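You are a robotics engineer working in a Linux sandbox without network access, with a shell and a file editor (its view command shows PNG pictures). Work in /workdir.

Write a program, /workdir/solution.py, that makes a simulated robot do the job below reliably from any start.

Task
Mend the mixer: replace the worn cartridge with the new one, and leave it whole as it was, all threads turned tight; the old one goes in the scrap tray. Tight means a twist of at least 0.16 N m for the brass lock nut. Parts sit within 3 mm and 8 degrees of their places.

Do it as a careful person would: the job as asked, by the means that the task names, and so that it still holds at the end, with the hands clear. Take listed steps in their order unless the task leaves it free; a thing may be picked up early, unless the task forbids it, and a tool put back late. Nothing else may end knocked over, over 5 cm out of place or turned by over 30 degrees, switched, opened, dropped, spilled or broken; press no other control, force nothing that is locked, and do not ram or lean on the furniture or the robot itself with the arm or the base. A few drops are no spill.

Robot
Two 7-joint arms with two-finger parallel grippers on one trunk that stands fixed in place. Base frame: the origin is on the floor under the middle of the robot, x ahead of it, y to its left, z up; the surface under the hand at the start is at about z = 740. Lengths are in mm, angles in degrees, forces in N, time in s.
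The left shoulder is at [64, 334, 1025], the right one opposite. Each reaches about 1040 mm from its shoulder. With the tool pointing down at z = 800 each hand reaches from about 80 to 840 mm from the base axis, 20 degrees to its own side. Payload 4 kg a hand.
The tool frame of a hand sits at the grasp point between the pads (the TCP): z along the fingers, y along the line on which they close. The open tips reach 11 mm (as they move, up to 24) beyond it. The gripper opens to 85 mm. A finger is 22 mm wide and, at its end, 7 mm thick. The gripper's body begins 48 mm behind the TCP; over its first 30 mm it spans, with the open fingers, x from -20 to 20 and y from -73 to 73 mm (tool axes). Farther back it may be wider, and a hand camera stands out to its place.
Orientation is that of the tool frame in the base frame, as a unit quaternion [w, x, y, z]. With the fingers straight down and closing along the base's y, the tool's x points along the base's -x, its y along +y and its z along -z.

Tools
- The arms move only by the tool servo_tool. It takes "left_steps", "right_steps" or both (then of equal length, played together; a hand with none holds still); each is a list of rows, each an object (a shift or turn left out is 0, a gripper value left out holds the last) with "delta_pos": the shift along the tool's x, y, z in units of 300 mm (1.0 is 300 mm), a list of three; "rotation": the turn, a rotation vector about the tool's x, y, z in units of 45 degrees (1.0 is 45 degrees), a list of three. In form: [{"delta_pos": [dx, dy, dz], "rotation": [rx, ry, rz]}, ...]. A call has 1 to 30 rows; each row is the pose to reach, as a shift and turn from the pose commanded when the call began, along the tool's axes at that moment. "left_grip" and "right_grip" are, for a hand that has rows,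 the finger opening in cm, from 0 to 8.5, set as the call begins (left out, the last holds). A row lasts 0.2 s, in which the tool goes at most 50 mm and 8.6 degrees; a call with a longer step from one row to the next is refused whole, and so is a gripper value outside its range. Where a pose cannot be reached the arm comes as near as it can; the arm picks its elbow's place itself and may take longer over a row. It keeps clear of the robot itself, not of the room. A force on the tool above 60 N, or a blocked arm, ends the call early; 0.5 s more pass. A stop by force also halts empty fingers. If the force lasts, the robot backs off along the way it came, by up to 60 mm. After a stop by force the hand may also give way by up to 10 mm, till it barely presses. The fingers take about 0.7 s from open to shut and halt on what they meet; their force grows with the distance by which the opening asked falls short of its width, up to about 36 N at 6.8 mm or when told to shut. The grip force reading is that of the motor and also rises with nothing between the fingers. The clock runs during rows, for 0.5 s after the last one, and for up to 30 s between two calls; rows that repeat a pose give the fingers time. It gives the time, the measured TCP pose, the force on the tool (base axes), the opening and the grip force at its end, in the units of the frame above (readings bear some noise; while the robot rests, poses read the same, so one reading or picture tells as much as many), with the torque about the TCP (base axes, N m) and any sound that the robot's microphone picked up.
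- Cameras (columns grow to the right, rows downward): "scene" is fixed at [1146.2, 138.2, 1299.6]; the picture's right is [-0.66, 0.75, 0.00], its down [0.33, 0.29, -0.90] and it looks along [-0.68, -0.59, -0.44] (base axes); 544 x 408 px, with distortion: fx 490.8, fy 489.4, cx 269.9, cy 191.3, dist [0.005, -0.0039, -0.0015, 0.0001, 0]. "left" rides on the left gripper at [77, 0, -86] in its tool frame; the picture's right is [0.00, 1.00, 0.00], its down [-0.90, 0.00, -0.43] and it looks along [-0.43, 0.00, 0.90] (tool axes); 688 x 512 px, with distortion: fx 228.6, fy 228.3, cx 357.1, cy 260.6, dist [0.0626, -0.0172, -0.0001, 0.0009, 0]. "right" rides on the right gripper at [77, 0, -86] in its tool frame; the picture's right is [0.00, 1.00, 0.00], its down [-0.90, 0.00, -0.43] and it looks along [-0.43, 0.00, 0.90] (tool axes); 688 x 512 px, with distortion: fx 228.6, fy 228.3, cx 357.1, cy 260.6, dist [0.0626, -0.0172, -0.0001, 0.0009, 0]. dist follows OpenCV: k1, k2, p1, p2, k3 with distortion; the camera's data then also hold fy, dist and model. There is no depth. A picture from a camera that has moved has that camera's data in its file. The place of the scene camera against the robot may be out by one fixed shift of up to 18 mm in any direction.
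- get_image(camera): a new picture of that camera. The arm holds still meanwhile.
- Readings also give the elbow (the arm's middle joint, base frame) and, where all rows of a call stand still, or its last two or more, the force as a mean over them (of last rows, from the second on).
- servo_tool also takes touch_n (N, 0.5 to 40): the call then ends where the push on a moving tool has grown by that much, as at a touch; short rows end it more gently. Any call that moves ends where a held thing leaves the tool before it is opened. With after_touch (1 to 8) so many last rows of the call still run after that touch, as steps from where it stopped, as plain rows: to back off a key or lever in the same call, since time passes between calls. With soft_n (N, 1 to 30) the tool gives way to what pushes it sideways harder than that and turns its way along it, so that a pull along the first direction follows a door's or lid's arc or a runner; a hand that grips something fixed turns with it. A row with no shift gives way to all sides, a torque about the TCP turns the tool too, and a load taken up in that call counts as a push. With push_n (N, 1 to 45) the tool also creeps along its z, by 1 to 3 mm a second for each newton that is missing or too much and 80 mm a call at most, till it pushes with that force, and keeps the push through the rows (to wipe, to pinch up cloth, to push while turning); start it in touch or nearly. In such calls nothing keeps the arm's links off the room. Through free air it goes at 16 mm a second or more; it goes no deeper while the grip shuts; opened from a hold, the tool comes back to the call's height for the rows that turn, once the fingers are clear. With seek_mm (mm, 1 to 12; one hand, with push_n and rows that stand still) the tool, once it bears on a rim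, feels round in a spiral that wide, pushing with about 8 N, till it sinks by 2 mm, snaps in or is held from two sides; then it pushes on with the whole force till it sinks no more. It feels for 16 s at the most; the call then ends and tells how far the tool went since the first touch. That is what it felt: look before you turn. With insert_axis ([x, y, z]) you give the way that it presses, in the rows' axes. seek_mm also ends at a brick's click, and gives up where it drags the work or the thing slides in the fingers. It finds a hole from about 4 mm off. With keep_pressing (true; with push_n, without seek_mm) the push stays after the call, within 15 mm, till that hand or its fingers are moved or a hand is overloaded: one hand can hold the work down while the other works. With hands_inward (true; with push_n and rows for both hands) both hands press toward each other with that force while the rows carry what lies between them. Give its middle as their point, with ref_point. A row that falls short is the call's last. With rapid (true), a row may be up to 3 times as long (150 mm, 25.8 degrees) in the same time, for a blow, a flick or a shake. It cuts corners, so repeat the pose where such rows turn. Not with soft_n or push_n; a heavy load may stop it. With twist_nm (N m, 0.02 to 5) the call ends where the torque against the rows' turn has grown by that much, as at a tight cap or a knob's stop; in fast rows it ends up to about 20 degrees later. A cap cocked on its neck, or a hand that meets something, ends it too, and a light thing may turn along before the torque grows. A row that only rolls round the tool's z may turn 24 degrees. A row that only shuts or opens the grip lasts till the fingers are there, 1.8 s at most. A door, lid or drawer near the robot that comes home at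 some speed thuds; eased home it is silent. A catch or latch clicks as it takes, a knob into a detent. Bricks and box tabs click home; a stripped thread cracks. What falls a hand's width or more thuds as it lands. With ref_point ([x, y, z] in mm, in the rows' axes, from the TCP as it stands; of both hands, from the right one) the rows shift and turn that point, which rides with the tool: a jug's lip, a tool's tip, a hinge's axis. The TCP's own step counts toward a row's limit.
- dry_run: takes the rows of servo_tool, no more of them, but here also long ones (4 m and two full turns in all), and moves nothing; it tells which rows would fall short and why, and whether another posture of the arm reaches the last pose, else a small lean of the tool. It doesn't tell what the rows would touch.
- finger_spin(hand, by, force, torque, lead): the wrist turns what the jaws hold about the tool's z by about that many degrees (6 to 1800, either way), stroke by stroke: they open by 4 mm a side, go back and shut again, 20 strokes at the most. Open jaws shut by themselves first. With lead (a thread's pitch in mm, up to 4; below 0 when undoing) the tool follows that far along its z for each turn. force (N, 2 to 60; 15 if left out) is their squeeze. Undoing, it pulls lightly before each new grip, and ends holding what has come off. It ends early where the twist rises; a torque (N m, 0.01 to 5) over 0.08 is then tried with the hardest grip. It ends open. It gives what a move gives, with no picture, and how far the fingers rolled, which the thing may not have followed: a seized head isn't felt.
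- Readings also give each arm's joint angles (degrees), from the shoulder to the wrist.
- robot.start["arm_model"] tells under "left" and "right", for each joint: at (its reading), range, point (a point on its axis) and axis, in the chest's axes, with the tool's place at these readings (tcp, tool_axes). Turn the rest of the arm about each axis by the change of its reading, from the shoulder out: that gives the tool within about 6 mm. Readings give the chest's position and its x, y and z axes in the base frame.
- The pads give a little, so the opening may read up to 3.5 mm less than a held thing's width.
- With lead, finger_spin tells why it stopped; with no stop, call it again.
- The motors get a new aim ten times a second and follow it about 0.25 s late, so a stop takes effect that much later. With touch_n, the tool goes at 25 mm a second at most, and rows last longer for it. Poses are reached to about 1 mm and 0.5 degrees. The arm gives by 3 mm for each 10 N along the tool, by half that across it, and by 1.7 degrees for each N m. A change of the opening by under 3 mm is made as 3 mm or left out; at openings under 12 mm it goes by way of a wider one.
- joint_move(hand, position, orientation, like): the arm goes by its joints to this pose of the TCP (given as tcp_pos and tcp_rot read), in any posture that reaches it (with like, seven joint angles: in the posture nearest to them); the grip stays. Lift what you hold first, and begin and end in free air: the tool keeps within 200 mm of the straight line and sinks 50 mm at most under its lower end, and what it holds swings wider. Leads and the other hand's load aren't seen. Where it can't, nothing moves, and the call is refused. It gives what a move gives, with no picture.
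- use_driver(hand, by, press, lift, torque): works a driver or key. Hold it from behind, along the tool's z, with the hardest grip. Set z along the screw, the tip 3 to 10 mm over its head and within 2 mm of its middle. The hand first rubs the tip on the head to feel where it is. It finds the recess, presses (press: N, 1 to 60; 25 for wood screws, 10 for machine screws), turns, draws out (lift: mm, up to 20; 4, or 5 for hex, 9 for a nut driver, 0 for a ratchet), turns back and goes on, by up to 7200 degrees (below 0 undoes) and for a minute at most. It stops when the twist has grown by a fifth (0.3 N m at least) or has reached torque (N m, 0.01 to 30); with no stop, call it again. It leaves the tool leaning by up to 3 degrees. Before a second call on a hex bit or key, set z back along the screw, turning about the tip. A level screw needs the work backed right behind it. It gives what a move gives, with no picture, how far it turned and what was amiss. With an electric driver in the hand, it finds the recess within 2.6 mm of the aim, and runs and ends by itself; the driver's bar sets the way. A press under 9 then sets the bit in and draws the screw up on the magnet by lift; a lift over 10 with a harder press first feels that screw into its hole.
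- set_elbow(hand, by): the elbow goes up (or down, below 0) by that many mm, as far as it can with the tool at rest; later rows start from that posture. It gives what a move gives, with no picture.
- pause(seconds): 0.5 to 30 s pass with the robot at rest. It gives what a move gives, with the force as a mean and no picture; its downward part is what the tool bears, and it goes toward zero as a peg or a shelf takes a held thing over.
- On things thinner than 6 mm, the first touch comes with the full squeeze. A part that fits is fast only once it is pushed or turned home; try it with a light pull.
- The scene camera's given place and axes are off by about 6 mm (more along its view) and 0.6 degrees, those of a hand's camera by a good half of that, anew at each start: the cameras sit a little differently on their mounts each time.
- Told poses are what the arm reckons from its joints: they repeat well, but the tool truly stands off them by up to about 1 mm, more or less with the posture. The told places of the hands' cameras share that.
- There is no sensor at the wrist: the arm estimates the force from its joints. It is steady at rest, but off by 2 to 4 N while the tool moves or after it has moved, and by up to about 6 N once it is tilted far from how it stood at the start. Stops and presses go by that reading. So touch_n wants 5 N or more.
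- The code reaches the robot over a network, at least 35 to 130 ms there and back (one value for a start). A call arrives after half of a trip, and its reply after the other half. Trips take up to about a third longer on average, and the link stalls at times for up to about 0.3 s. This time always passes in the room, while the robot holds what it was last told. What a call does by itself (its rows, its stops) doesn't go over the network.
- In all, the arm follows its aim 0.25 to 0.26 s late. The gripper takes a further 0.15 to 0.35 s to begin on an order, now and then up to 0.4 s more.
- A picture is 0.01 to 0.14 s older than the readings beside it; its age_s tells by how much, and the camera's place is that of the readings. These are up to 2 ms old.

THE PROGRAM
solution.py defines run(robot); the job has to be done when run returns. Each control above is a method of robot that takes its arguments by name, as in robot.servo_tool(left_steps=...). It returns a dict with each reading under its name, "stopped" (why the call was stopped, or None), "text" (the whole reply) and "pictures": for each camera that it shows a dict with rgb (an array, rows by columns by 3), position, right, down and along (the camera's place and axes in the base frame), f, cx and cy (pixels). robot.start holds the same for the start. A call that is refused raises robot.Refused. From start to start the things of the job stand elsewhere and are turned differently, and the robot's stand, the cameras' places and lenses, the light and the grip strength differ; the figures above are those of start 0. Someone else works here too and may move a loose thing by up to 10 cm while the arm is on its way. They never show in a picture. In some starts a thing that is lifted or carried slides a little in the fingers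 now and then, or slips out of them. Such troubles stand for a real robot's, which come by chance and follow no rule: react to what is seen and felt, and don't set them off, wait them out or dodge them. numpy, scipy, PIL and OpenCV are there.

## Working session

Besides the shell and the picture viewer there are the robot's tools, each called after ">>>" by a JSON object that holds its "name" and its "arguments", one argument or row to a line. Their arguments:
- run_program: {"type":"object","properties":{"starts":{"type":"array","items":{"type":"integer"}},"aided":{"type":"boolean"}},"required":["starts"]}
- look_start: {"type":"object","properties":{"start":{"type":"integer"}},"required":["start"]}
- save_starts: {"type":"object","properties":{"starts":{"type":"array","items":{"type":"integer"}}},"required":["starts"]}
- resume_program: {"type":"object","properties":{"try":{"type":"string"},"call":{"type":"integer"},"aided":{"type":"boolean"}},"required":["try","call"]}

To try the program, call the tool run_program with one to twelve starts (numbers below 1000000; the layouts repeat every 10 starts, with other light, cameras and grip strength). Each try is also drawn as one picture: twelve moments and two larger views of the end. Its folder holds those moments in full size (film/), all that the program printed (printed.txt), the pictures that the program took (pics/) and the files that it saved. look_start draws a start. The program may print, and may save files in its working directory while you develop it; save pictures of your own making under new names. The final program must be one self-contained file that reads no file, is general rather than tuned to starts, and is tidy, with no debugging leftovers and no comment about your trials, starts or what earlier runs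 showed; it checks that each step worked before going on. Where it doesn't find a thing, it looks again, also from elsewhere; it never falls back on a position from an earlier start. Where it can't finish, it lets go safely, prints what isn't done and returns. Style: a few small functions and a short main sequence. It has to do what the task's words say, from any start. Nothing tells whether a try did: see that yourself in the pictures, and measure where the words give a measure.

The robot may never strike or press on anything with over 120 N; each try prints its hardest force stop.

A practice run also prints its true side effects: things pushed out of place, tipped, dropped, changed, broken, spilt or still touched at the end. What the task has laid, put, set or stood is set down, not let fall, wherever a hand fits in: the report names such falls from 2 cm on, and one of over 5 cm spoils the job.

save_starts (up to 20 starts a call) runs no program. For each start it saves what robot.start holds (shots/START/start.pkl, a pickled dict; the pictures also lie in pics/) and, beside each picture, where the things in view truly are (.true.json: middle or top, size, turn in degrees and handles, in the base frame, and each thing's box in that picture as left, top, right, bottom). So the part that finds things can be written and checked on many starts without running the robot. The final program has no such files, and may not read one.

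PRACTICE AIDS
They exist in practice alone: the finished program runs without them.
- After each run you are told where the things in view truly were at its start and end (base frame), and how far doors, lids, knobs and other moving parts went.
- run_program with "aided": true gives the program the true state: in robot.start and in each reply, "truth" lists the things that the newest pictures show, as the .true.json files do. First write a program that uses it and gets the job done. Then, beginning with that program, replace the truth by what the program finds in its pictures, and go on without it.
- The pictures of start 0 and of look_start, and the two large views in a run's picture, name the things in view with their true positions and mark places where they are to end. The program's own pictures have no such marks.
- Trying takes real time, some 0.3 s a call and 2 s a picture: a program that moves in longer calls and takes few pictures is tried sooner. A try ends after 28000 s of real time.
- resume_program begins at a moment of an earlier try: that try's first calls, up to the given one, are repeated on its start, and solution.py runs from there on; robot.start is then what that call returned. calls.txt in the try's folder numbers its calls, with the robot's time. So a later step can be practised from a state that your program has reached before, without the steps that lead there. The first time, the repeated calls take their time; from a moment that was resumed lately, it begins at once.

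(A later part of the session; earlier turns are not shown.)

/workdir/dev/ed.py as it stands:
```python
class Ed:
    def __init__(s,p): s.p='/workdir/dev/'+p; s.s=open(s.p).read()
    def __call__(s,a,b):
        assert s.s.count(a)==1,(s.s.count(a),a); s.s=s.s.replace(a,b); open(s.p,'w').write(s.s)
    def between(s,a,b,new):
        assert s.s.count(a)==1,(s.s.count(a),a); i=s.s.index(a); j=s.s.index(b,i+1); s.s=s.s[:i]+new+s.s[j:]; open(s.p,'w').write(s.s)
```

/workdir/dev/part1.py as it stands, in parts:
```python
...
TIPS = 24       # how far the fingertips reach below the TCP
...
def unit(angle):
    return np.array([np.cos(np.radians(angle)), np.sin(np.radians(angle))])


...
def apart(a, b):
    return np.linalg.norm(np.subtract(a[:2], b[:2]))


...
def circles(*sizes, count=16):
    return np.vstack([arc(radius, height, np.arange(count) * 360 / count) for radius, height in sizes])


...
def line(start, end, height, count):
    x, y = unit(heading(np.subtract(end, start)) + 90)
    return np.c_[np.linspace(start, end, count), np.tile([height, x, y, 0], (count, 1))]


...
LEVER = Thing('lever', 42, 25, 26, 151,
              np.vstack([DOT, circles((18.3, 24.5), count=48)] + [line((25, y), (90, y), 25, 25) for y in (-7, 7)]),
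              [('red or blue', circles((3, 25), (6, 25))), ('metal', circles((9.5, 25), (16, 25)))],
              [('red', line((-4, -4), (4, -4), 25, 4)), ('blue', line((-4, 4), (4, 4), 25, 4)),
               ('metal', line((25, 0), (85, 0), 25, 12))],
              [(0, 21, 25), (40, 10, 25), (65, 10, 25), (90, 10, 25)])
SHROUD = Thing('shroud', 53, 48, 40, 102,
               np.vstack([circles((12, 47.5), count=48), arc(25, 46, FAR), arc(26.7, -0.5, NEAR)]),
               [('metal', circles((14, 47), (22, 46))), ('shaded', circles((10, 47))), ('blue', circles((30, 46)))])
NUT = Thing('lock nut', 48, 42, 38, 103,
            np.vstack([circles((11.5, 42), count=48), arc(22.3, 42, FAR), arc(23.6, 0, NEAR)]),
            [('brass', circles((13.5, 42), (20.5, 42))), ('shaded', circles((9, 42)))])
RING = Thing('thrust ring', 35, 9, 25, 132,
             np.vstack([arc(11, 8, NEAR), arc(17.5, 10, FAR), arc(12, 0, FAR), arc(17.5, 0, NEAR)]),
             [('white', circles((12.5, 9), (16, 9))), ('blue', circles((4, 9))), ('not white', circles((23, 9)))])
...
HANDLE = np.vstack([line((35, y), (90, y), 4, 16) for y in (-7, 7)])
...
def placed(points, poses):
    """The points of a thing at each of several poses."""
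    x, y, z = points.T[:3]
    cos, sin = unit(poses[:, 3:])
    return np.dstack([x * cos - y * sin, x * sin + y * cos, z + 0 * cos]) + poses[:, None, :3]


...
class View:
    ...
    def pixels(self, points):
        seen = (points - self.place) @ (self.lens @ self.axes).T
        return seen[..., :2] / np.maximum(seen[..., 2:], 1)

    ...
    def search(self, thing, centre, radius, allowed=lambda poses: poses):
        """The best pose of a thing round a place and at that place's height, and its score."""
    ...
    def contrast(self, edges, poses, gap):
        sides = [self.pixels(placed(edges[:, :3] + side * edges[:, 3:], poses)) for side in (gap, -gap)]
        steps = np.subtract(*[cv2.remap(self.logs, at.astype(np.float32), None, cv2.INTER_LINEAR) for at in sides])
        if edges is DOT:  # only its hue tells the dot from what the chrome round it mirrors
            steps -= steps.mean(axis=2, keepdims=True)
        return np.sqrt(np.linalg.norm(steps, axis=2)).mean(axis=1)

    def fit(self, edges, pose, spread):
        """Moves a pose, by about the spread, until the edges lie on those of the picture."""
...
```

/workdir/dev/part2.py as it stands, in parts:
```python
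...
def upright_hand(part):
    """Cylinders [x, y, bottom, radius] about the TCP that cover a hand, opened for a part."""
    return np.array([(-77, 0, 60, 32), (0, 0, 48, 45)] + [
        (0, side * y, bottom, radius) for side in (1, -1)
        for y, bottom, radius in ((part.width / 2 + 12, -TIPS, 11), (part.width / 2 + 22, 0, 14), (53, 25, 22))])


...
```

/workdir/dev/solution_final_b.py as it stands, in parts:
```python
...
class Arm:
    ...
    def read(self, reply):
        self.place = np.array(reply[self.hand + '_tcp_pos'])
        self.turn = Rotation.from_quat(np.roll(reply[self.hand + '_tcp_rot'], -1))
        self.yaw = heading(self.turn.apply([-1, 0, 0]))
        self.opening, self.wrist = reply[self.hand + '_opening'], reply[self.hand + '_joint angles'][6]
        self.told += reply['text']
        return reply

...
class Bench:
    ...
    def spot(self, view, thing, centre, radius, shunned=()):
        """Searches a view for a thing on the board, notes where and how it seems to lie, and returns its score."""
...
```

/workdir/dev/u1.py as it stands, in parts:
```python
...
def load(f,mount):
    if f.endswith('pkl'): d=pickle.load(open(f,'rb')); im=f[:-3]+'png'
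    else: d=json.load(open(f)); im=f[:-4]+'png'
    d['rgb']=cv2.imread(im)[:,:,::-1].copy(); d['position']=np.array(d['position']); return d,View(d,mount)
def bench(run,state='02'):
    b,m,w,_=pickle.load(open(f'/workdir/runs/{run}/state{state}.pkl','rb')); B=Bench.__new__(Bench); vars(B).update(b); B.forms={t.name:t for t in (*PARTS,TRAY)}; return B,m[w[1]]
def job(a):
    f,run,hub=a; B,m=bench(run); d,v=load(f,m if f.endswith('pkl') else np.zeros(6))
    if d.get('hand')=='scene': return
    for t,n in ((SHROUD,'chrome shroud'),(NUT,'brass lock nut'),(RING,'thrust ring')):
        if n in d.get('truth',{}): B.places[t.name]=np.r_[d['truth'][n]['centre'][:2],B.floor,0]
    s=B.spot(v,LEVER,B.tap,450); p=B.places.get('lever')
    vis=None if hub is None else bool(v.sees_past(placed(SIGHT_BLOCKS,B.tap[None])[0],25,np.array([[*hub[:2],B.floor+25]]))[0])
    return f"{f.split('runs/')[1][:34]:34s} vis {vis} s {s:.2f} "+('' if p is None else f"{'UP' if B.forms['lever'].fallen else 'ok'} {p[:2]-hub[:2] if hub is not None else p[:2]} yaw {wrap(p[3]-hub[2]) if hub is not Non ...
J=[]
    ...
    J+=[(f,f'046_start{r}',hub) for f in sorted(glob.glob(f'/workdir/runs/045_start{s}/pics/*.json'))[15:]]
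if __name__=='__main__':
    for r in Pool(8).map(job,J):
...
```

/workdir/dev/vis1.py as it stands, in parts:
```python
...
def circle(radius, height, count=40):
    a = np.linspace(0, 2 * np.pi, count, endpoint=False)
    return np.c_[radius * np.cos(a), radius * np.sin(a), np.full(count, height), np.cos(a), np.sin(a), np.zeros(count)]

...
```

```bash
cd /workdir; time python dev/u1.py; ls runs/046_start21 runs/046_start23 | head -80
```

```text
046_start21/v012_view_tap_run.pkl  vis True s 0.88 UP [ 2.8 -0.1] yaw 2
046_start21/v014_run_<module>.pkl  vis True s 0.88 UP [1.3 2.2] yaw 2
046_start21/v015_view_tap_lift_off vis True s 0.89 UP [ 2.9 -0.4] yaw 2
046_start23/v012_view_tap_run.pkl  vis True s 0.93 UP [ 2.  -0.1] yaw -1
046_start23/v014_run_<module>.pkl  vis True s 0.91 UP [2.8 1.2] yaw -4
046_start23/v015_view_tap_lift_off vis True s 0.93 UP [ 2.4 -0.6] yaw -1
046_start25/v017_view_tap_run.pkl  vis True s 0.94 UP [-1.9  2.3] yaw 4
046_start25/v019_run_<module>.pkl  vis True s 0.92 UP [-2.6  2.3] yaw -51
046_start25/v020_view_tap_lift_off vis True s 0.94 UP [-1.7  2. ] yaw 5
046_start29/v012_view_tap_run.pkl  vis False s 0.83 UP [-84.7 104.3] yaw -155
046_start29/v014_run_<module>.pkl  vis False s 0.85 UP [-310.  -102.1] yaw -60
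046_start29/v015_view_tap_lift_off vis False s 0.85 UP [-66.2  87.2] yaw -154
045_start120/pics/047_right.json   vis True s 0.94 UP [-2.5  1.9] yaw -2
045_start120/pics/050_right.json   vis True s 0.94 UP [-3.  2.] yaw -1
045_start120/pics/052_right.json   vis True s 0.94 UP [-2.4  2.3] yaw -1
045_start120/pics/056_right.json   vis True s 0.94 UP [ 1.2 -3. ] yaw -2
045_start120/pics/058_right.json   vis True s 0.94 UP [ 3.6 -2.6] yaw -2
045_start120/pics/061_right.json   vis True s 0.94 UP [-1.4 -5. ] yaw -1
045_start120/pics/063_right.json   vis True s 0.94 UP [-3.1  1.8] yaw -1
045_start120/pics/066_right.json   vis True s 0.94 UP [-0.7  1.4] yaw -1
045_start120/pics/068_right.json   vis True s 0.94 UP [-1.4 -4.7] yaw -1
045_start120/pics/071_right.json   vis True s 0.94 UP [5.4 0.9] yaw -1
045_start120/pics/073_right.json   vis True s 0.88 UP [-218.2 -453.5] yaw 23
045_start120/pics/076_right.json   vis True s 0.94 UP [ 3.7 -0.8] yaw -0
045_start124/pics/047_left.json    vis True s 0.89 UP [-107.4  190. ] yaw 57
045_start124/pics/050_left.json    vis True s 0.89 UP [-9.  -2.7] yaw 12
045_start124/pics/052_left.json    vis True s 0.93 UP [-6.2 -1.5] yaw 7
045_start124/pics/056_left.json    vis True s 0.85 UP [12.9 -0.1] yaw 16
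045_start124/pics/058_left.json    vis True s 0.85 UP [-7.9 17.9] yaw 40
045_start124/pics/061_left.json    vis True s 0.83 UP [ 15.9 -19.1] yaw 16
045_start124/pics/063_left.json    vis True s 0.92 UP [-6.  -7.2] yaw 7
045_start124/pics/066_left.json    vis True s 0.89 UP [-6.2 13.1] yaw 21
045_start124/pics/069_left.json    vis True s 0.86 UP [128.2 414.7] yaw 15
045_start124/pics/073_left.json    vis True s 0.88 UP [-9.9 -6. ] yaw -42
045_start124/pics/076_left.json    vis True s 0.83 UP [ 119.8 -378.1] yaw 143
045_start124/pics/080_left.json    vis True s 0.81 UP [-110.6 -316.4] yaw 132
045_start124/pics/086_left.json    vis True s 0.71 UP [ 153.5 -308.4] yaw -2
045_start124/pics/091_left.json    vis True s 0.78 UP [ 103.8 -128.6] yaw 36
045_start124/pics/095_left.json    vis True s 0.83 UP [42.8 86.2] yaw -154
runs/046_start21:
calls.txt
film
film.png
pics
printed.txt
solution.py
state02.pkl
v001_overlook_survey.pkl
v001_overlook_survey.png
v002_see_lever_calibrate.pkl
v002_see_lever_calibrate.png
v003_see_lever_calibrate.pkl
v003_see_lever_calibrate.png
v004_see_lever_calibrate.pkl
v004_see_lever_calibrate.png
v005_see_lever_calibrate.pkl
v005_see_lever_calibrate.png
v006_see_lever_calibrate.pkl
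v006_see_lever_calibrate.png
v007_see_lever_calibrate.pkl
v007_see_lever_calibrate.png
v008_view_tap_prepare.pkl
v008_view_tap_prepare.png
v009_see_lever_prepare.pkl
v009_see_lever_prepare.png
v010_view_tap_lift_off.pkl
v010_view_tap_lift_off.png
v011_see_lever_lift_off.pkl
v011_see_lever_lift_off.png
v012_view_tap_run.pkl
v012_view_tap_run.png
v013_<module>__run_code.pkl
v013_<module>__run_code.png
v014_run_<module>.pkl
v014_run_<module>.png
v015_view_tap_lift_off.pkl
v015_view_tap_lift_off.png
v016_view_tap_run.pkl
v016_view_tap_run.png
v017_<module>__run_code.pkl
v017_<module>__run_code.png
v018_run_<module>.pkl
v018_run_<module>.png
v019_view_tap_lift_off.pkl
v019_view_tap_lift_off.png
v020_view_tap_run.pkl
v020_view_tap_run.png
v021_<module>__run_code.pkl
v021_<module>__run_code.png
v022_run_<module>.pkl
v022_run_<module>.png
v023_view_tap_lift_off.pkl
v023_view_tap_lift_off.png
v024_view_tap_run.pkl
v024_view_tap_run.png
v025_<module>__run_code.pkl
v025_<module>__run_code.png
v026_run_<module>.pkl
v026_run_<module>.png
v027_view_tap_lift_off.pkl
v027_view_tap_lift_off.png
v028_view_tap_run.pkl
v028_view_tap_run.png
v029_<module>__run_code.pkl
v029_<module>__run_code.png
v030_run_<module>.pkl
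v030_run_<module>.png
v031_view_tap_lift_off.pkl
v031_view_tap_lift_off.png
v032_view_tap_run.pkl
v032_view_tap_run.png
v033_<module>__run_code.pkl
v033_<module>__run_code.png
v034_run_<module>.pkl
v034_run_<module>.png
v035_view_tap_lift_off.pkl
v035_view_tap_lift_off.png
v036_view_tap_run.pkl
v036_view_tap_run.png
real	1m26.930s
user	1m58.727s
sys	0m22.277s
```

```bash
cd /workdir; cat > dev/u2.py <<'EOF'
import sys,pickle,glob,cv2,json,numpy as np
from multiprocessing import Pool
exec(open('/workdir/dev/u1.py').read().split('def job')[0])
def job(a):
    f,run=a; B,m=bench(run); d,v=load(f,m if f.endswith('pkl') else np.zeros(6))
    for t,n in ((SHROUD,'chrome shroud'),(NUT,'brass lock nut'),(RING,'thrust ring')):
        if n in d.get('truth',{}): B.places[t.name]=np.r_[d['truth'][n]['centre'][:2],B.floor,0]
    s=B.spot(v,LEVER,B.tap,450); p=B.places.get('lever')
    im=(np.exp(v.logs)-15).clip(0,255).astype(np.uint8)[:,:,::-1].copy()
    if p is None: return im[:300,:300]
    c=v.pixels(np.r_[p[:2],p[2]+25]).astype(int)
    k=3; big=cv2.resize(im,None,fx=k,fy=k,interpolation=cv2.INTER_CUBIC)
    for q in v.pixels(placed(B.forms['lever'].edges,p[None]))[0][::2]: cv2.circle(big,tuple(((q+.5)*k).astype(int)),1,(0,0,255),-1)
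    big=cv2.copyMakeBorder(big,200,200,200,200,cv2.BORDER_CONSTANT); c=np.clip(c*k,0,[688*k,512*k])
    out=big[c[1]:c[1]+400,c[0]:c[0]+400].copy(); cv2.putText(out,f'{f.split("runs/")[1][4:24]} {s:.2f}',(5,15),0,.5,(0,255,255),1); return out
g=lambda p: sorted(glob.glob('/workdir/runs/'+p))[0]
J=[(g('046_start21/v012*.pkl'),'046_start21'),(g('046_start23/v014*.pkl'),'046_start23'),(g('046_start25/v019*.pkl'),'046_start25'),(g('046_start29/v012*.pkl'),'046_start29'),(g('046_start29/v014*.pkl'),'046_start29'),
 (g('045_start120/pics/050*.json'),'046_start20'),(g('045_start120/pics/073*.json'),'046_start20')]+[(g(f'045_start124/pics/0{k}*.json'),'046_start24') for k in (47,52,69,76,80)]
if __name__=='__main__':
    r=Pool(2).map(job,J); r=[cv2.resize(x,(400,400)) for x in r]
    cv2.imwrite('/tmp/u2.png',np.vstack([np.hstack(r[i:i+4]) for i in (0,4,8)]))
EOF
python dev/u2.py
```

```text
(no output)
```

View /tmp/u2.png

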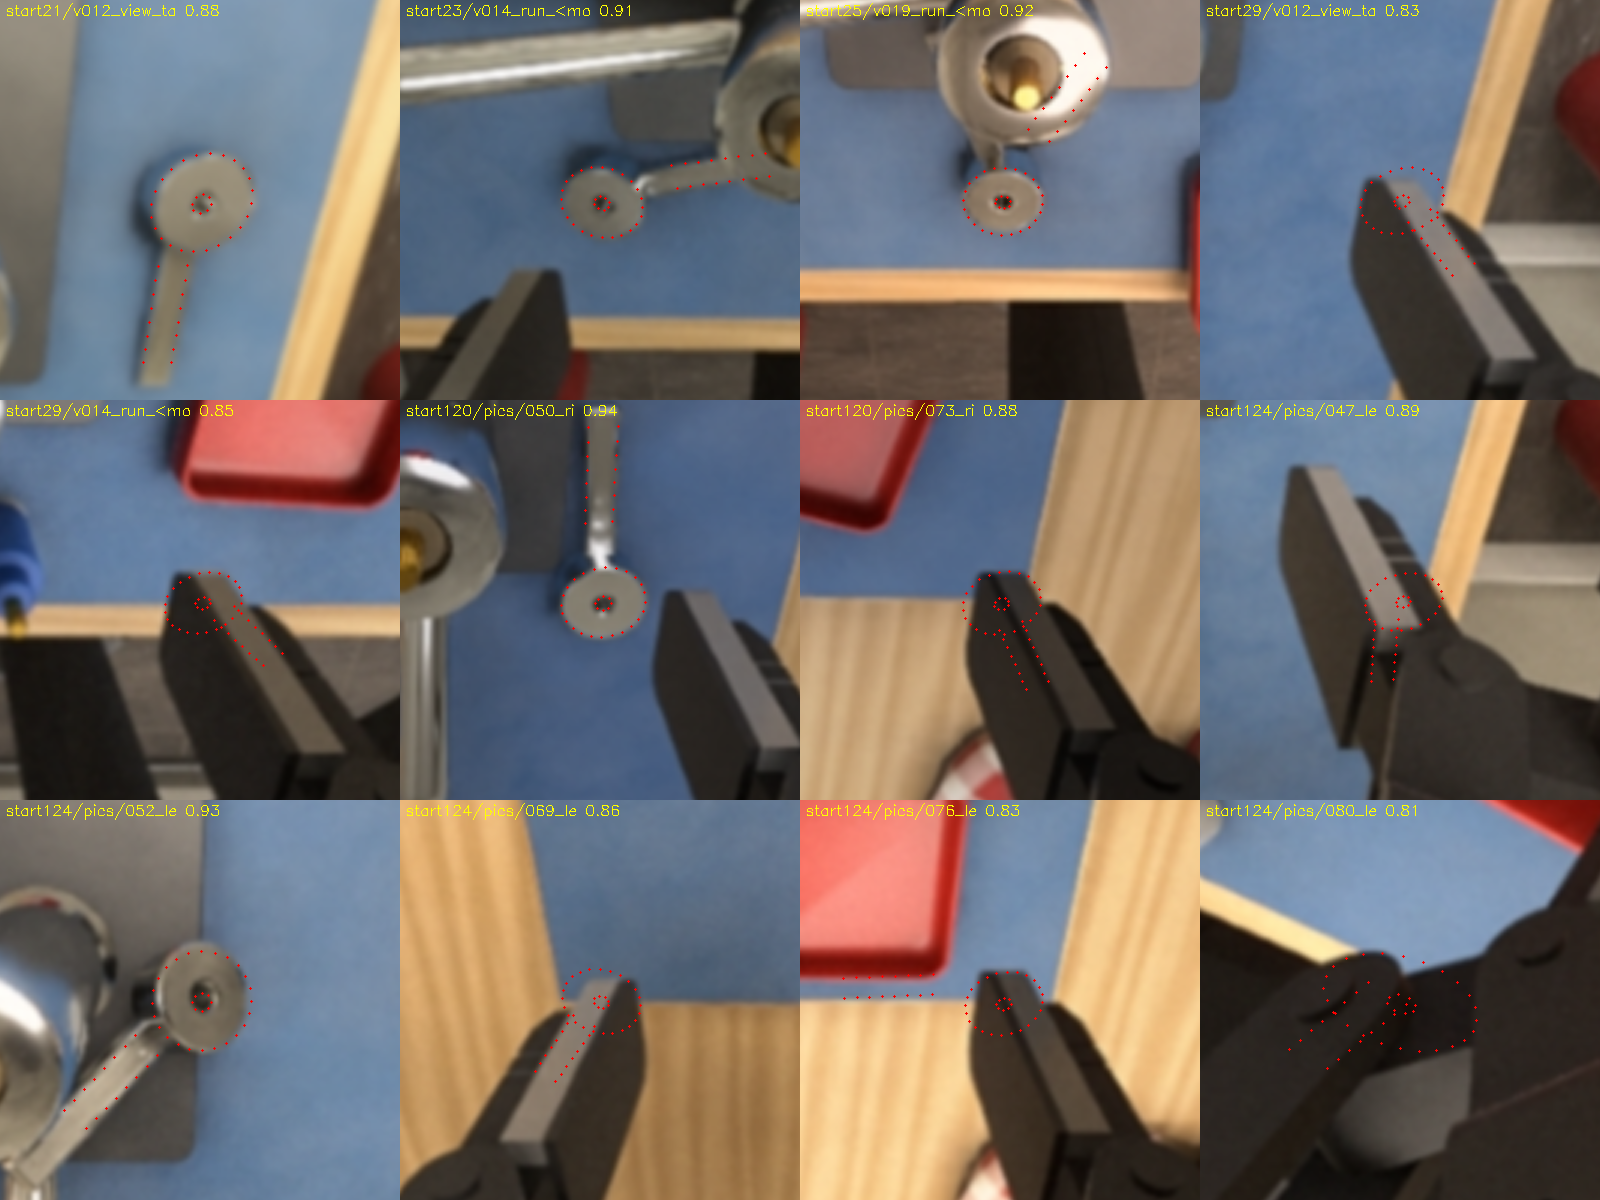

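```bash
cd /workdir/dev; python - <<'EOF'
from ed import Ed
e=Ed('part1.py')
e("""HANDLE = np.vstack([line((35, y), (90, y), 4, 16) for y in (-7, 7)])
UPTURNED_LEVER = LEVER._replace(
    edges=np.vstack([circles((21, 25), count=48), circles((4, 25)), HANDLE]), fallen=True,
    rings=[('plain', circles((9, 25), (16, 25))), ('even', circles((13, 25))), ('edge', circles((21, 25))),
           ('edge', circles((3, 25)))],
    marks=[('plain', line((35, 0), (90, 0), 4, 12)), ('edge', HANDLE)])
""","""HANDLE = np.vstack([line((-35, y), (-90, y), 4, 16) for y in (-7, 7)])
UPTURNED_LEVER = LEVER._replace(
    edges=np.vstack([circles((21, 25), count=48), circles((4, 25)), HANDLE]), fallen=True, needs=0.8,
    rings=[('metal', circles((9, 25))), ('metal', circles((16, 25))), ('even', circles((13, 25))),
           ('edge', circles((21, 25))), ('edge', circles((3, 25)))],
    marks=[('metal', line((-35, 0), (-90, 0), 4, 12)), ('edge', HANDLE)],
    body=[(-x, radius, height) for x, radius, height in LEVER.body])
""")
EOF
cd ..; sed -i "s/yaw {wrap(p\[3\]-hub\[2\])/yaw {wrap(p[3]+180*B.forms['lever'].fallen-hub[2])/; s/Pool(8)/Pool(2)/" dev/u1.py; time python dev/u1.py
```

```text
046_start21/v012_view_tap_run.pkl  vis True s 0.89 UP [ 2.8 -0.1] yaw 2
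046_start21/v014_run_<module>.pkl  vis True s 0.89 UP [1.3 2.2] yaw 3
046_start21/v015_view_tap_lift_off vis True s 0.90 UP [ 2.9 -0.4] yaw 2
046_start23/v012_view_tap_run.pkl  vis True s 0.89 UP [ 1.9 -0.1] yaw -1
046_start23/v014_run_<module>.pkl  vis True s 0.92 UP [2.8 1.2] yaw -4
046_start23/v015_view_tap_lift_off vis True s 0.89 UP [ 2.4 -0.6] yaw -1
046_start25/v017_view_tap_run.pkl  vis True s 0.93 UP [-1.9  2.3] yaw 4
046_start25/v019_run_<module>.pkl  vis True s 0.92 UP [-2.6  2.3] yaw -51
046_start25/v020_view_tap_lift_off vis True s 0.93 UP [-1.7  2. ] yaw 5
046_start29/v012_view_tap_run.pkl  vis False s 0.75 UP [-74.3 -47.1] yaw 144
046_start29/v014_run_<module>.pkl  vis False s 0.81 UP [-125.8 -108.6] yaw 140
046_start29/v015_view_tap_lift_off vis False s 0.74 UP [-76.6 -46.9] yaw 144
045_start120/pics/047_right.json   vis True s 0.94 UP [-2.5  1.9] yaw -2
045_start120/pics/050_right.json   vis True s 0.94 UP [-3.  2.] yaw -1
045_start120/pics/052_right.json   vis True s 0.94 UP [-2.4  2.3] yaw -1
045_start120/pics/056_right.json   vis True s 0.94 UP [ 1.2 -3. ] yaw -2
045_start120/pics/058_right.json   vis True s 0.94 UP [ 3.6 -2.6] yaw -2
045_start120/pics/061_right.json   vis True s 0.94 UP [-1.4 -5. ] yaw -1
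045_start120/pics/063_right.json   vis True s 0.94 UP [-3.1  1.8] yaw -1
045_start120/pics/066_right.json   vis True s 0.94 UP [-0.7  1.4] yaw -1
045_start120/pics/068_right.json   vis True s 0.94 UP [-1.4 -4.7] yaw -1
045_start120/pics/071_right.json   vis True s 0.94 UP [5.4 0.9] yaw -1
045_start120/pics/073_right.json   vis True s 0.00 
045_start120/pics/076_right.json   vis True s 0.94 UP [ 3.7 -0.8] yaw -0
045_start124/pics/047_left.json    vis True s 0.84 UP [-10.7  -2.1] yaw -30
045_start124/pics/050_left.json    vis True s 0.80 UP [-9.  -2.7] yaw 12
045_start124/pics/052_left.json    vis True s 0.86 UP [-5.3 -5.9] yaw 8
045_start124/pics/056_left.json    vis True s 0.84 UP [-7.8 -5.1] yaw 6
045_start124/pics/058_left.json    vis True s 0.81 UP [-4.3  8.9] yaw 27
045_start124/pics/061_left.json    vis True s 0.79 UP [ 15.9 -19.1] yaw 16
045_start124/pics/063_left.json    vis True s 0.88 UP [-6.  -7.2] yaw 7
045_start124/pics/066_left.json    vis True s 0.88 UP [-6.2 13.1] yaw 21
045_start124/pics/069_left.json    vis True s 0.72 UP [128.2 414.7] yaw 15
045_start124/pics/073_left.json    vis True s 0.87 UP [-9.8 -6.5] yaw -11
045_start124/pics/076_left.json    vis True s 0.78 ok [  68.6 -366.3] yaw 141
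045_start124/pics/080_left.json    vis True s 0.00 
045_start124/pics/086_left.json    vis True s 0.00 
045_start124/pics/091_left.json    vis True s 0.00 
045_start124/pics/095_left.json    vis True s 0.80 UP [ 11.7 -11.8] yaw -63
real	1m44.398s
user	2m3.897s
sys	0m19.847s
```

```bash
cd /workdir/dev; python - <<'EOF'
from ed import Ed
e=Ed('part1.py')
e("""    rings=[('metal', circles((9, 25))), ('metal', circles((16, 25))), ('even', circles((13, 25))),
           ('edge', circles((21, 25))), ('edge', circles((3, 25)))],""","""    rings=[('plain', circles((2, 25), (5, 25))), ('metal', circles((9, 25))), ('metal', circles((16, 25))),
           ('even', circles((13, 25))), ('edge', circles((21, 25))), ('edge', circles((3, 25)))],""")
EOF
cd ..; cat > dev/u3.py <<'EOF'
import sys,pickle,glob,cv2,json,os,numpy as np
from multiprocessing import Pool
exec(open('/workdir/dev/u1.py').read().split('def job')[0])
def job(f):
    run=f.split('/')[3]
    try: B,m=bench(run)
    except Exception as e: return
    d,v=load(f,m); t=d['truth']['tap lever']; hub=np.array(t['centre'][:2])+38*unit(t['yaw'])
    out=f"{run} {os.path.basename(f)[:22]:22s}"
    for form in (LEVER,UPTURNED_LEVER):
        p,s=v.search(form,[*hub,B.floor],60)
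        p=v.fit(form.edges,p,[2,2,0,3]); out+=f" | s {s-0.06*form.fallen:.2f} c {v.contrast(form.edges,p[None],1)[0]:.2f} d {apart(p,hub):.0f}"
    return out
J=[]
for r in sorted(glob.glob('/workdir/runs/0[2-4]*')):
    k=0
    for f in sorted(glob.glob(r+'/v*inspect*.pkl')):
        d=pickle.load(open(f,'rb')); t=d.get('truth',{}).get('tap lever')
        if t and t['tilt']<3 and t['foot_top_z'][0]<800 and apart(np.array(t['centre'][:2])+38*unit(t['yaw']),d['tcp'])<15 and k<1:
            J.append(f); k+=1
print(len(J))
if __name__=='__main__':
    for r in Pool(2).map(job,J[-50:]):
        if r: print(r)
EOF
time python dev/u3.py
```

```text
26
029_start61 v012_inspect_locate.pk | s 0.98 c 0.84 d 1 | s 0.64 c 0.59 d 3
029_start63 v012_inspect_locate.pk | s 0.97 c 0.94 d 0 | s 0.62 c 0.54 d 14
029_start66 v012_inspect_locate.pk | s 0.84 c 0.75 d 1 | s 0.75 c 0.66 d 4
029_start69 v012_inspect_locate.pk | s 0.98 c 0.84 d 1 | s 0.76 c 0.43 d 88
031_start60 v012_inspect_locate.pk | s 0.98 c 0.89 d 0 | s 0.63 c 0.57 d 3
031_start61 v012_inspect_locate.pk | s 0.98 c 0.83 d 1 | s 0.63 c 0.58 d 3
031_start63 v012_inspect_locate.pk | s 0.98 c 0.92 d 1 | s 0.63 c 0.60 d 3
031_start64 v012_inspect_locate.pk | s 1.00 c 0.84 d 1 | s 0.64 c 0.61 d 4
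031_start66 v012_inspect_locate.pk | s 0.79 c 0.73 d 0 | s 0.76 c 0.65 d 4
031_start67 v012_inspect_locate.pk | s 0.98 c 0.90 d 1 | s 0.65 c 0.61 d 5
037_start60 v012_inspect_locate.pk | s 0.97 c 0.89 d 0 | s 0.63 c 0.58 d 4
037_start62 v013_inspect_locate.pk | s 0.95 c 0.79 d 1 | s 0.62 c 0.46 d 14
037_start65 v012_inspect_locate.pk | s 0.99 c 0.87 d 2 | s 0.64 c 0.45 d 14
037_start67 v012_inspect_locate.pk | s 0.99 c 0.90 d 1 | s 0.66 c 0.61 d 4
037_start68 v012_inspect_locate.pk | s 0.97 c 0.85 d 1 | s 0.62 c 0.59 d 4
037_start69 v012_inspect_locate.pk | s 0.99 c 0.84 d 0 | s 0.64 c 0.57 d 3
037_start71 v012_inspect_locate.pk | s 0.99 c 0.87 d 1 | s 0.65 c 0.58 d 4
037_start74 v013_inspect_locate.pk | s 0.84 c 0.80 d 0 | s 0.61 c 0.45 d 28
041_start110 v012_inspect_locate.pk | s 0.97 c 0.93 d 1 | s 0.64 c 0.61 d 4
043_start60 v012_inspect_locate.pk | s 0.98 c 0.89 d 0 | s 0.63 c 0.59 d 4
043_start65 v012_inspect_locate.pk | s 0.99 c 0.87 d 1 | s 0.64 c 0.45 d 14
043_start68 v012_inspect_locate.pk | s 0.97 c 0.84 d 1 | s 0.61 c 0.42 d 14
044_start28 v012_inspect_locate.pk | s 0.95 c 0.79 d 1 | s 0.61 c 0.56 d 5
044_start68 v012_inspect_locate.pk | s 0.97 c 0.84 d 1 | s 0.62 c 0.57 d 4
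044_start69 v012_inspect_locate.pk | s 0.99 c 0.83 d 0 | s 0.65 c 0.61 d 3
real	0m31.535s
user	0m48.069s
sys	0m4.565s
```

```bash
cd /workdir; grep -h SAMPLE runs/046_start2*/printed.txt | sort -k2,3 | cut -c8-130; grep -h "Trying\|Given" runs/040*/printed.txt runs/045*/printed.txt
```

```text
lever          s    6 call 33 pic 14 along    36 across   122 z   13 tilt 180 yaw -1 foot [ 1. 26.]
lever          s    7 call 34 pic 14 along   107 across   141 z   11 tilt 0 yaw -31 foot [-1. 24.]
lever          s    9 call 47 pic 19 along    17 across    85 z   22 tilt 171 yaw -72 foot [-0. 43.]
lever          s  -17 call 33 pic 14 along    36 across     1 z  155 tilt 30 yaw -2 foot [114. 197.]
lever          s  -29 call 34 pic 14 along    55 across   -78 z   12 tilt 0 yaw 151 foot [-0. 25.]
lever          s  -34 call 35 pic 14 along    94 across     8 z   24 tilt 168 yaw -164 foot [-2. 50.]
lever          s  -36 call 35 pic 14 along    83 across    39 z   21 tilt 90 yaw -170 foot [-1. 42.]
lever          s  -41 call 33 pic 14 along    75 across   152 z   12 tilt 0 yaw -162 foot [ 0. 25.]
lever          s  -41 call 35 pic 14 along    62 across    89 z   12 tilt 180 yaw -168 foot [-0. 25.]
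lever          s  -43 call 33 pic 14 along    59 across   -76 z   12 tilt 0 yaw 143 foot [ 0. 25.]
lever          s  -44 call 33 pic 14 along    80 across  -148 z    2 tilt 0 yaw 170 foot [-11.  14.]
lock nut       s    3 call 143 pic 39 along   149 across   -47 z   25 tilt 90 yaw -113 foot [-9. 58.]
lock nut       s   -3 call 93 pic 26 along    -0 across     2 z  132 tilt 0 yaw 38 foot [111. 153.]
lock nut       s   12 call 108 pic 26 along    -6 across   154 z   24 tilt 90 yaw 10 foot [-9. 57.]
lock nut       s   24 call 119 pic 30 along   -21 across   116 z   24 tilt 90 yaw 4 foot [-6. 54.]
lock nut       s   26 call 80 pic 22 along    89 across    44 z   36 tilt 89 yaw -115 foot [ 8. 65.]
lock nut       s   30 call 115 pic 30 along   111 across    45 z   28 tilt 159 yaw -18 foot [-2. 58.]
lock nut       s   35 call 93 pic 26 along   186 across  -104 z   22 tilt 100 yaw 131 foot [-5. 50.]
lock nut       s   37 call 94 pic 26 along   -31 across   163 z   21 tilt 180 yaw 10 foot [-0. 42.]
lock nut       s   45 call 107 pic 30 along    46 across   158 z   21 tilt 180 yaw -45 foot [-0. 42.]
lock nut       s  -11 call 91 pic 26 along    -1 across     1 z  132 tilt 0 yaw 23 foot [111. 153.]
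lock nut       s  -16 call 82 pic 22 along    -0 across     1 z  132 tilt 0 yaw 39 foot [111. 153.]
lock nut       s  -28 call 118 pic 35 along    -4 across    -1 z  133 tilt 0 yaw 28 foot [112. 154.]
shroud         s    4 call 46 pic 18 along    41 across    99 z   34 tilt 70 yaw 2 foot [-4. 72.]
shroud         s    6 call 73 pic 26 along    40 across   145 z   24 tilt 180 yaw 1 foot [-0. 48.]
shroud         s   -1 call 60 pic 22 along     0 across    -0 z  127 tilt 0 yaw -0 foot [103. 151.]
shroud         s   -2 call 45 pic 18 along    -1 across     1 z  126 tilt 0 yaw -0 foot [102. 150.]
shroud         s   -3 call 59 pic 23 along    -2 across    -0 z  128 tilt 0 yaw -1 foot [104. 152.]
shroud         s   -6 call 60 pic 22 along    50 across   401 z -679 tilt 90 yaw 114 foot [-710. -648.]
shroud         s   -8 call 45 pic 18 along    -2 across     2 z  127 tilt 0 yaw -1 foot [103. 151.]
shroud         s   11 call 58 pic 22 along    44 across   116 z   27 tilt 90 yaw -0 foot [ 0. 53.]
shroud         s   24 call 48 pic 18 along    -3 across    96 z   24 tilt 0 yaw -0 foot [ 0. 48.]
shroud         s   26 call 60 pic 22 along    64 across     5 z -727 tilt 0 yaw 45 foot [-751. -703.]
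shroud         s   36 call 84 pic 31 along   275 across   103 z   28 tilt 90 yaw 151 foot [-10.  65.]
shroud         s   42 call 59 pic 22 along   -23 across   108 z   23 tilt 0 yaw -1 foot [-1. 47.]
shroud         s   42 call 71 pic 26 along    58 across   121 z   27 tilt 90 yaw -0 foot [-4. 57.]
shroud         s  -11 call 45 pic 18 along    -1 across     0 z  126 tilt 0 yaw -0 foot [102. 150.]
shroud         s  -13 call 71 pic 27 along    -3 across    -0 z  128 tilt 0 yaw -3 foot [104. 152.]
shroud         s  -14 call 46 pic 18 along    -2 across    -1 z  126 tilt 0 yaw -1 foot [102. 150.]
shroud         s  -17 call 47 pic 18 along     0 across     1 z  127 tilt 0 yaw -0 foot [103. 151.]
shroud         s  -19 call 71 pic 26 along    -2 across     0 z  127 tilt 0 yaw -0 foot [103. 151.]
shroud         s  -20 call 48 pic 18 along     1 across    -1 z  127 tilt 0 yaw -1 foot [103. 151.]
shroud         s  -29 call 58 pic 22 along    -2 across     0 z  127 tilt 0 yaw -2 foot [103. 151.]
shroud         s  -33 call 48 pic 18 along    22 across    -5 z  158 tilt 45 yaw 18 foot [117. 200.]
shroud         s  -40 call 58 pic 22 along    -3 across     2 z  127 tilt 0 yaw -0 foot [103. 151.]
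stuck the fingers met something on their way to the worn cartridge
stuck the lock nut is not in the fingers
thrust ring    s    2 call 128 pic 34 along    32 across    50 z   16 tilt 0 yaw -1 foot [12. 21.]
thrust ring    s    9 call 146 pic 38 along     0 across    56 z   29 tilt 53 yaw -0 foot [ 9. 49.]
thrust ring    s   -0 call 119 pic 34 along    -1 across    -0 z  137 tilt 0 yaw -1 foot [133. 142.]
thrust ring    s   -7 call 120 pic 30 along     0 across    -1 z  147 tilt 23 yaw -0 foot [135. 159.]
thrust ring    s   -8 call 168 pic 47 along    -3 across    -2 z  137 tilt 0 yaw -2 foot [133. 142.]
thrust ring    s   11 call 181 pic 51 along    38 across    44 z   17 tilt 0 yaw 1 foot [13. 22.]
thrust ring    s   15 call 121 pic 34 along    50 across    92 z    4 tilt 0 yaw -1 foot [-0.  9.]
thrust ring    s   25 call 108 pic 30 along   -17 across    74 z   12 tilt 150 yaw 31 foot [-4. 28.]
thrust ring    s   30 call 107 pic 30 along     4 across    72 z   12 tilt 148 yaw 66 foot [-4. 28.]
thrust ring    s   42 call 132 pic 34 along     5 across    75 z   12 tilt 28 yaw 4 foot [-1. 25.]
thrust ring    s  -33 call 107 pic 30 along    -2 across    -0 z  137 tilt 0 yaw 1 foot [133. 142.]
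thrust ring    s  -33 call 94 pic 26 along    -3 across     0 z  137 tilt 0 yaw -0 foot [133. 142.]
thrust ring    s  -37 call 133 pic 34 along    -0 across     0 z  146 tilt 20 yaw -0 foot [136. 157.]
thrust ring    s  -37 call 156 pic 43 along    -2 across     0 z  148 tilt 23 yaw -2 foot [134. 161.]
worn cartridge s   -5 call 140 pic 38 along    -2 across     1 z  121 tilt 0 yaw -0 foot [ 76. 167.]
worn cartridge s   16 call 145 pic 38 along   -18 across    82 z   17 tilt 90 yaw 90 foot [-7. 41.]
worn cartridge s   19 call 146 pic 42 along    54 across    44 z   29 tilt 90 yaw 87 foot [ 7. 50.]
worn cartridge s   22 call 134 pic 38 along    39 across    60 z   30 tilt 90 yaw 93 foot [ 6. 53.]
worn cartridge s   26 call 158 pic 46 along   -39 across   100 z   18 tilt 90 yaw 64 foot [-6. 42.]
worn cartridge s   26 call 159 pic 46 along    49 across   117 z   24 tilt 81 yaw 99 foot [-7. 56.]
worn cartridge s   28 call 184 pic 50 along  -183 across    47 z   17 tilt 90 yaw 173 foot [-2. 37.]
worn cartridge s  -11 call 152 pic 42 along    -1 across     1 z  121 tilt 0 yaw -0 foot [ 76. 167.]
worn cartridge s  -12 call 133 pic 38 along    19 across    -8 z  149 tilt 35 yaw 4 foot [ 99. 200.]
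worn cartridge s  -12 call 171 pic 46 along     0 across     2 z  121 tilt 0 yaw 22 foot [ 76. 167.]
worn cartridge s  -21 call 132 pic 38 along    -0 across    -0 z  122 tilt 0 yaw -0 foot [ 77. 168.]
worn cartridge s  -28 call 120 pic 34 along    -3 across    -0 z  120 tilt 0 yaw -0 foot [ 75. 166.]
worn cartridge s  -28 call 194 pic 55 along    -8 across   -15 z  153 tilt 22 yaw -1 foot [103. 204.]
worn cartridge s  -35 call 145 pic 42 along    -0 across    -0 z  122 tilt 0 yaw -0 foot [ 77. 168.]
worn cartridge s  -38 call 133 pic 38 along     4 across   -10 z  151 tilt 18 yaw 1 foot [100. 202.]
worn cartridge s  -40 call 121 pic 34 along    -0 across     0 z  121 tilt 0 yaw -0 foot [ 76. 167.]
worn cartridge s  -41 call 165 pic 46 along    -1 across     1 z  121 tilt 0 yaw -0 foot [ 76. 167.]
worn cartridge s  -43 call 146 pic 42 along    21 across     6 z  133 tilt 90 yaw -75 foot [109. 157.]
worn cartridge s  -43 call 159 pic 42 along    -1 across     0 z  121 tilt 0 yaw 27 foot [ 76. 167.]
Given up: the shroud was not found on the board within reach.
Trying again: the lock nut is not in the fingers.
Trying again: the lock nut is not in the fingers.
Trying again: the new cartridge is not in the fingers.
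Trying again: the lock nut is not in the fingers.
Trying again: the lever is not in the fingers.
Given up: the lever was not found on the board within reach.
Trying again: the shroud is not in the fingers.
Trying again: the lever is not in the fingers.
Trying again: the lever is not in the fingers.
Given up: the lever was not found on the board within reach.
```

```bash
cd /workdir; for r in runs/040* runs/045*; do echo $r; grep -h "Trying\|Given\|mended" $r/printed.txt; done; sed -n 25,60p runs/045_start124/calls.txt | cut -c1-200
```

```text
runs/040_start110
Given up: the shroud was not found on the board within reach.
runs/040_start111
Trying again: the lock nut is not in the fingers.
Trying again: the lock nut is not in the fingers.
The mixer is mended.
runs/040_start112
Trying again: the new cartridge is not in the fingers.
The mixer is mended.
runs/040_start113
Trying again: the lock nut is not in the fingers.
The mixer is mended.
runs/040_start114
The mixer is mended.
runs/045_start120
Trying again: the lever is not in the fingers.
Given up: the lever was not found on the board within reach.
runs/045_start121
The mixer is mended.
runs/045_start122
Trying again: the shroud is not in the fingers.
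Trying again: the lever is not in the fingers.
The mixer is mended.
runs/045_start123
The mixer is mended.
runs/045_start124
Trying again: the lever is not in the fingers.
Given up: the lever was not found on the board within reach.
25 50.6 s get_image
26 52.8 s servo_tool
27 52.9 s get_image
28 54.6 s get_image
29 56.5 s servo_tool
30 58.5 s servo_tool
31 60.4 s servo_tool
32 62.0 s servo_tool
33 63.5 s servo_tool
34 64.5 s servo_tool
35 65.5 s servo_tool
36 65.5 s get_image
37 67.3 s get_image
38 68.8 s servo_tool
39 68.8 s get_image
40 70.3 s servo_tool
41 70.3 s get_image
42 71.5 s servo_tool
43 74.6 s servo_tool
44 74.7 s get_image
45 78.8 s servo_tool
46 78.8 s get_image
47 84.1 s servo_tool
48 84.2 s get_image
49 88.6 s servo_tool
50 88.7 s get_image
51 92.6 s servo_tool
52 92.7 s get_image
53 97.7 s servo_tool
54 97.7 s get_image
55 103.8 s servo_tool
56 104.9 s servo_tool
57 105.0 s get_image
58 109.4 s servo_tool
59 109.4 s get_image
60 113.5 s servo_tool
```

```bash
cd /workdir; for r in runs/0[1-4]*; do if ! grep -q "INJECT\|SAMPLE" $r/printed.txt 2>/dev/null; then n=$(grep -h "Trying again" $r/printed.txt | cut -c15-50 | tr '\n' '|'); echo "$(basename $r) $n $(grep -c mended $r/printed.txt)"; fi; done | awk 'NF>2' | head -70
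```

```text
018_start3 the new cartridge did not go to its |the new cartridge did not go to its |the new cartridge did not go to its |the new cartridge did not go to its |the new cartridge did not go to its | 0
019_start3 the right hand did not get where it | 1
020_start27 the new cartridge is not in the fing|the left hand did not get where it w| 1
020_start28 the lever is not in the fingers.|the lock nut is not in the fingers.|the lock nut is not in the fingers.|the lock nut is not in the fingers.|the lock nut is not in the fingers.| 0
024_start22 the lock nut is not in the fingers.|the worn cartridge is not in the fin| 1
024_start23 the lock nut is not in the fingers.|the lock nut is not in the fingers.| 1
025_start33 the new cartridge is not in the fing|the new cartridge is not in the fing| 1
025_start39 the shroud is not in the fingers.| 1
025_start42 the worn cartridge is not in the fin|the worn cartridge is not in the fin|the worn cartridge is not in the fin|the worn cartridge is not in the fin|the worn cartridge is not in the fin| 0
034_start66 the fingers met something on their w|the fingers met something on their w|the fingers met something on their w|the fingers met something on their w|the fingers met something on their w| 0
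035_start66 the worn cartridge is not in the fin| 1
036_start63 the worn cartridge is not in the fin| 1
038_start74 the thrust ring is not in the finger|the fingers met something on their w|the fingers met something on their w|the fingers met something on their w|the thrust ring is not in the finger| 0
040_start111 the lock nut is not in the fingers.|the lock nut is not in the fingers.| 1
040_start112 the new cartridge is not in the fing| 1
040_start113 the lock nut is not in the fingers.| 1
045_start120 the lever is not in the fingers.| 0
045_start122 the shroud is not in the fingers.|the lever is not in the fingers.| 1
045_start124 the lever is not in the fingers.| 0
```

```bash
cd /workdir/dev; python - <<'EOF'
from ed import Ed
e=Ed('part1.py')
e("""Thing = namedtuple('Thing', 'name width height hold seat edges rings marks body fallen needs', defaults=[(), (), False, 0.72])
""","""Thing = namedtuple('Thing', 'name width height hold seat edges rings marks body fallen rolls needs',
                   defaults=[(), (), False, False, 0.72])
""")
e("""rings=rings, body=body, fallen=True,
                         marks=""","""rings=rings, body=body, fallen=True,
                         rolls=True, marks=""")
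e=Ed('part2.py')
e.between('def upright_hand(part):','LEANING_HAND =','''def open_hand(part, tilt=0):
    """Cylinders [x, y, bottom, radius] about the TCP that cover a hand, opened for a part."""
    fingers = (part.width / 2 + 12, -TIPS, 11), (part.width / 2 + 22, 0, 14), (53, 25, 22)
    x, y, bottom, radius = np.array([(-77, 0, 60, 32), *[(0, 0, bottom, 45) for bottom in (48, 90, 150, 210)], *[
        (0, side * y, bottom, radius) for side in (1, -1) for y, bottom, radius in fingers]]).T
    cos, sin = unit(tilt)
    return np.c_[x * cos + bottom * sin, y, bottom * cos - x * sin - radius * abs(sin) / 2, radius]


''')
EOF
grep -n "upright_hand\|def between" -A0 part2.py ed.py; cat ed.py; sed -n 8,28p part2.py
```

```text
part2.py:381:        arm, hand, things = self.arm, upright_hand(part), self.obstacles(but=part)
--
part2.py:427:        if room(upright_hand(part), [*pose[:2], z, yaw], self.obstacles(but=part)) < 0:
--
part2.py:530:        hand, things, across = upright_hand(part), self.obstacles(but=part), unit(pose[3] + 90)
--
part2.py:544:                  key=lambda yaw: room(upright_hand(part), [*pose[:2], top, yaw], self.obstacles(but=part)))
--
ed.py:5:    def between(s,a,b,new):
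class Ed:
    def __init__(s,p): s.p='/workdir/dev/'+p; s.s=open(s.p).read()
    def __call__(s,a,b):
        assert s.s.count(a)==1,(s.s.count(a),a); s.s=s.s.replace(a,b); open(s.p,'w').write(s.s)
    def between(s,a,b,new):
        assert s.s.count(a)==1,(s.s.count(a),a); i=s.s.index(a); j=s.s.index(b,i+1); s.s=s.s[:i]+new+s.s[j:]; open(s.p,'w').write(s.s)


def open_hand(part, tilt=0):
    """Cylinders [x, y, bottom, radius] about the TCP that cover a hand, opened for a part."""
    fingers = (part.width / 2 + 12, -TIPS, 11), (part.width / 2 + 22, 0, 14), (53, 25, 22)
    x, y, bottom, radius = np.array([(-77, 0, 60, 32), *[(0, 0, bottom, 45) for bottom in (48, 90, 150, 210)], *[
        (0, side * y, bottom, radius) for side in (1, -1) for y, bottom, radius in fingers]]).T
    cos, sin = unit(tilt)
    return np.c_[x * cos + bottom * sin, y, bottom * cos - x * sin - radius * abs(sin) / 2, radius]


LEANING_HAND = np.array([(-115, 0, 35, 35), (110, 0, 55, 45), (160, 0, 90, 48), (220, 0, 130, 55)] + [
    cylinder for side in (1, -1)
    for cylinder in ((0, 32 * side, 0, 27), (40 * side, 0, 0, 22), (45, 45 * side, 40, 30), (-35, 45 * side, 55, 30))])


def room(hand, pose, things):
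    """The least gap between things and a hand whose TCP is at a pose."""
    places = placed(hand, np.array([pose]))[0]
    return gaps(np.c_[places[:, :2], hand[:, 3]], things)[places[:, 2:] < things[:, 3] + 8].min(initial=20)
```

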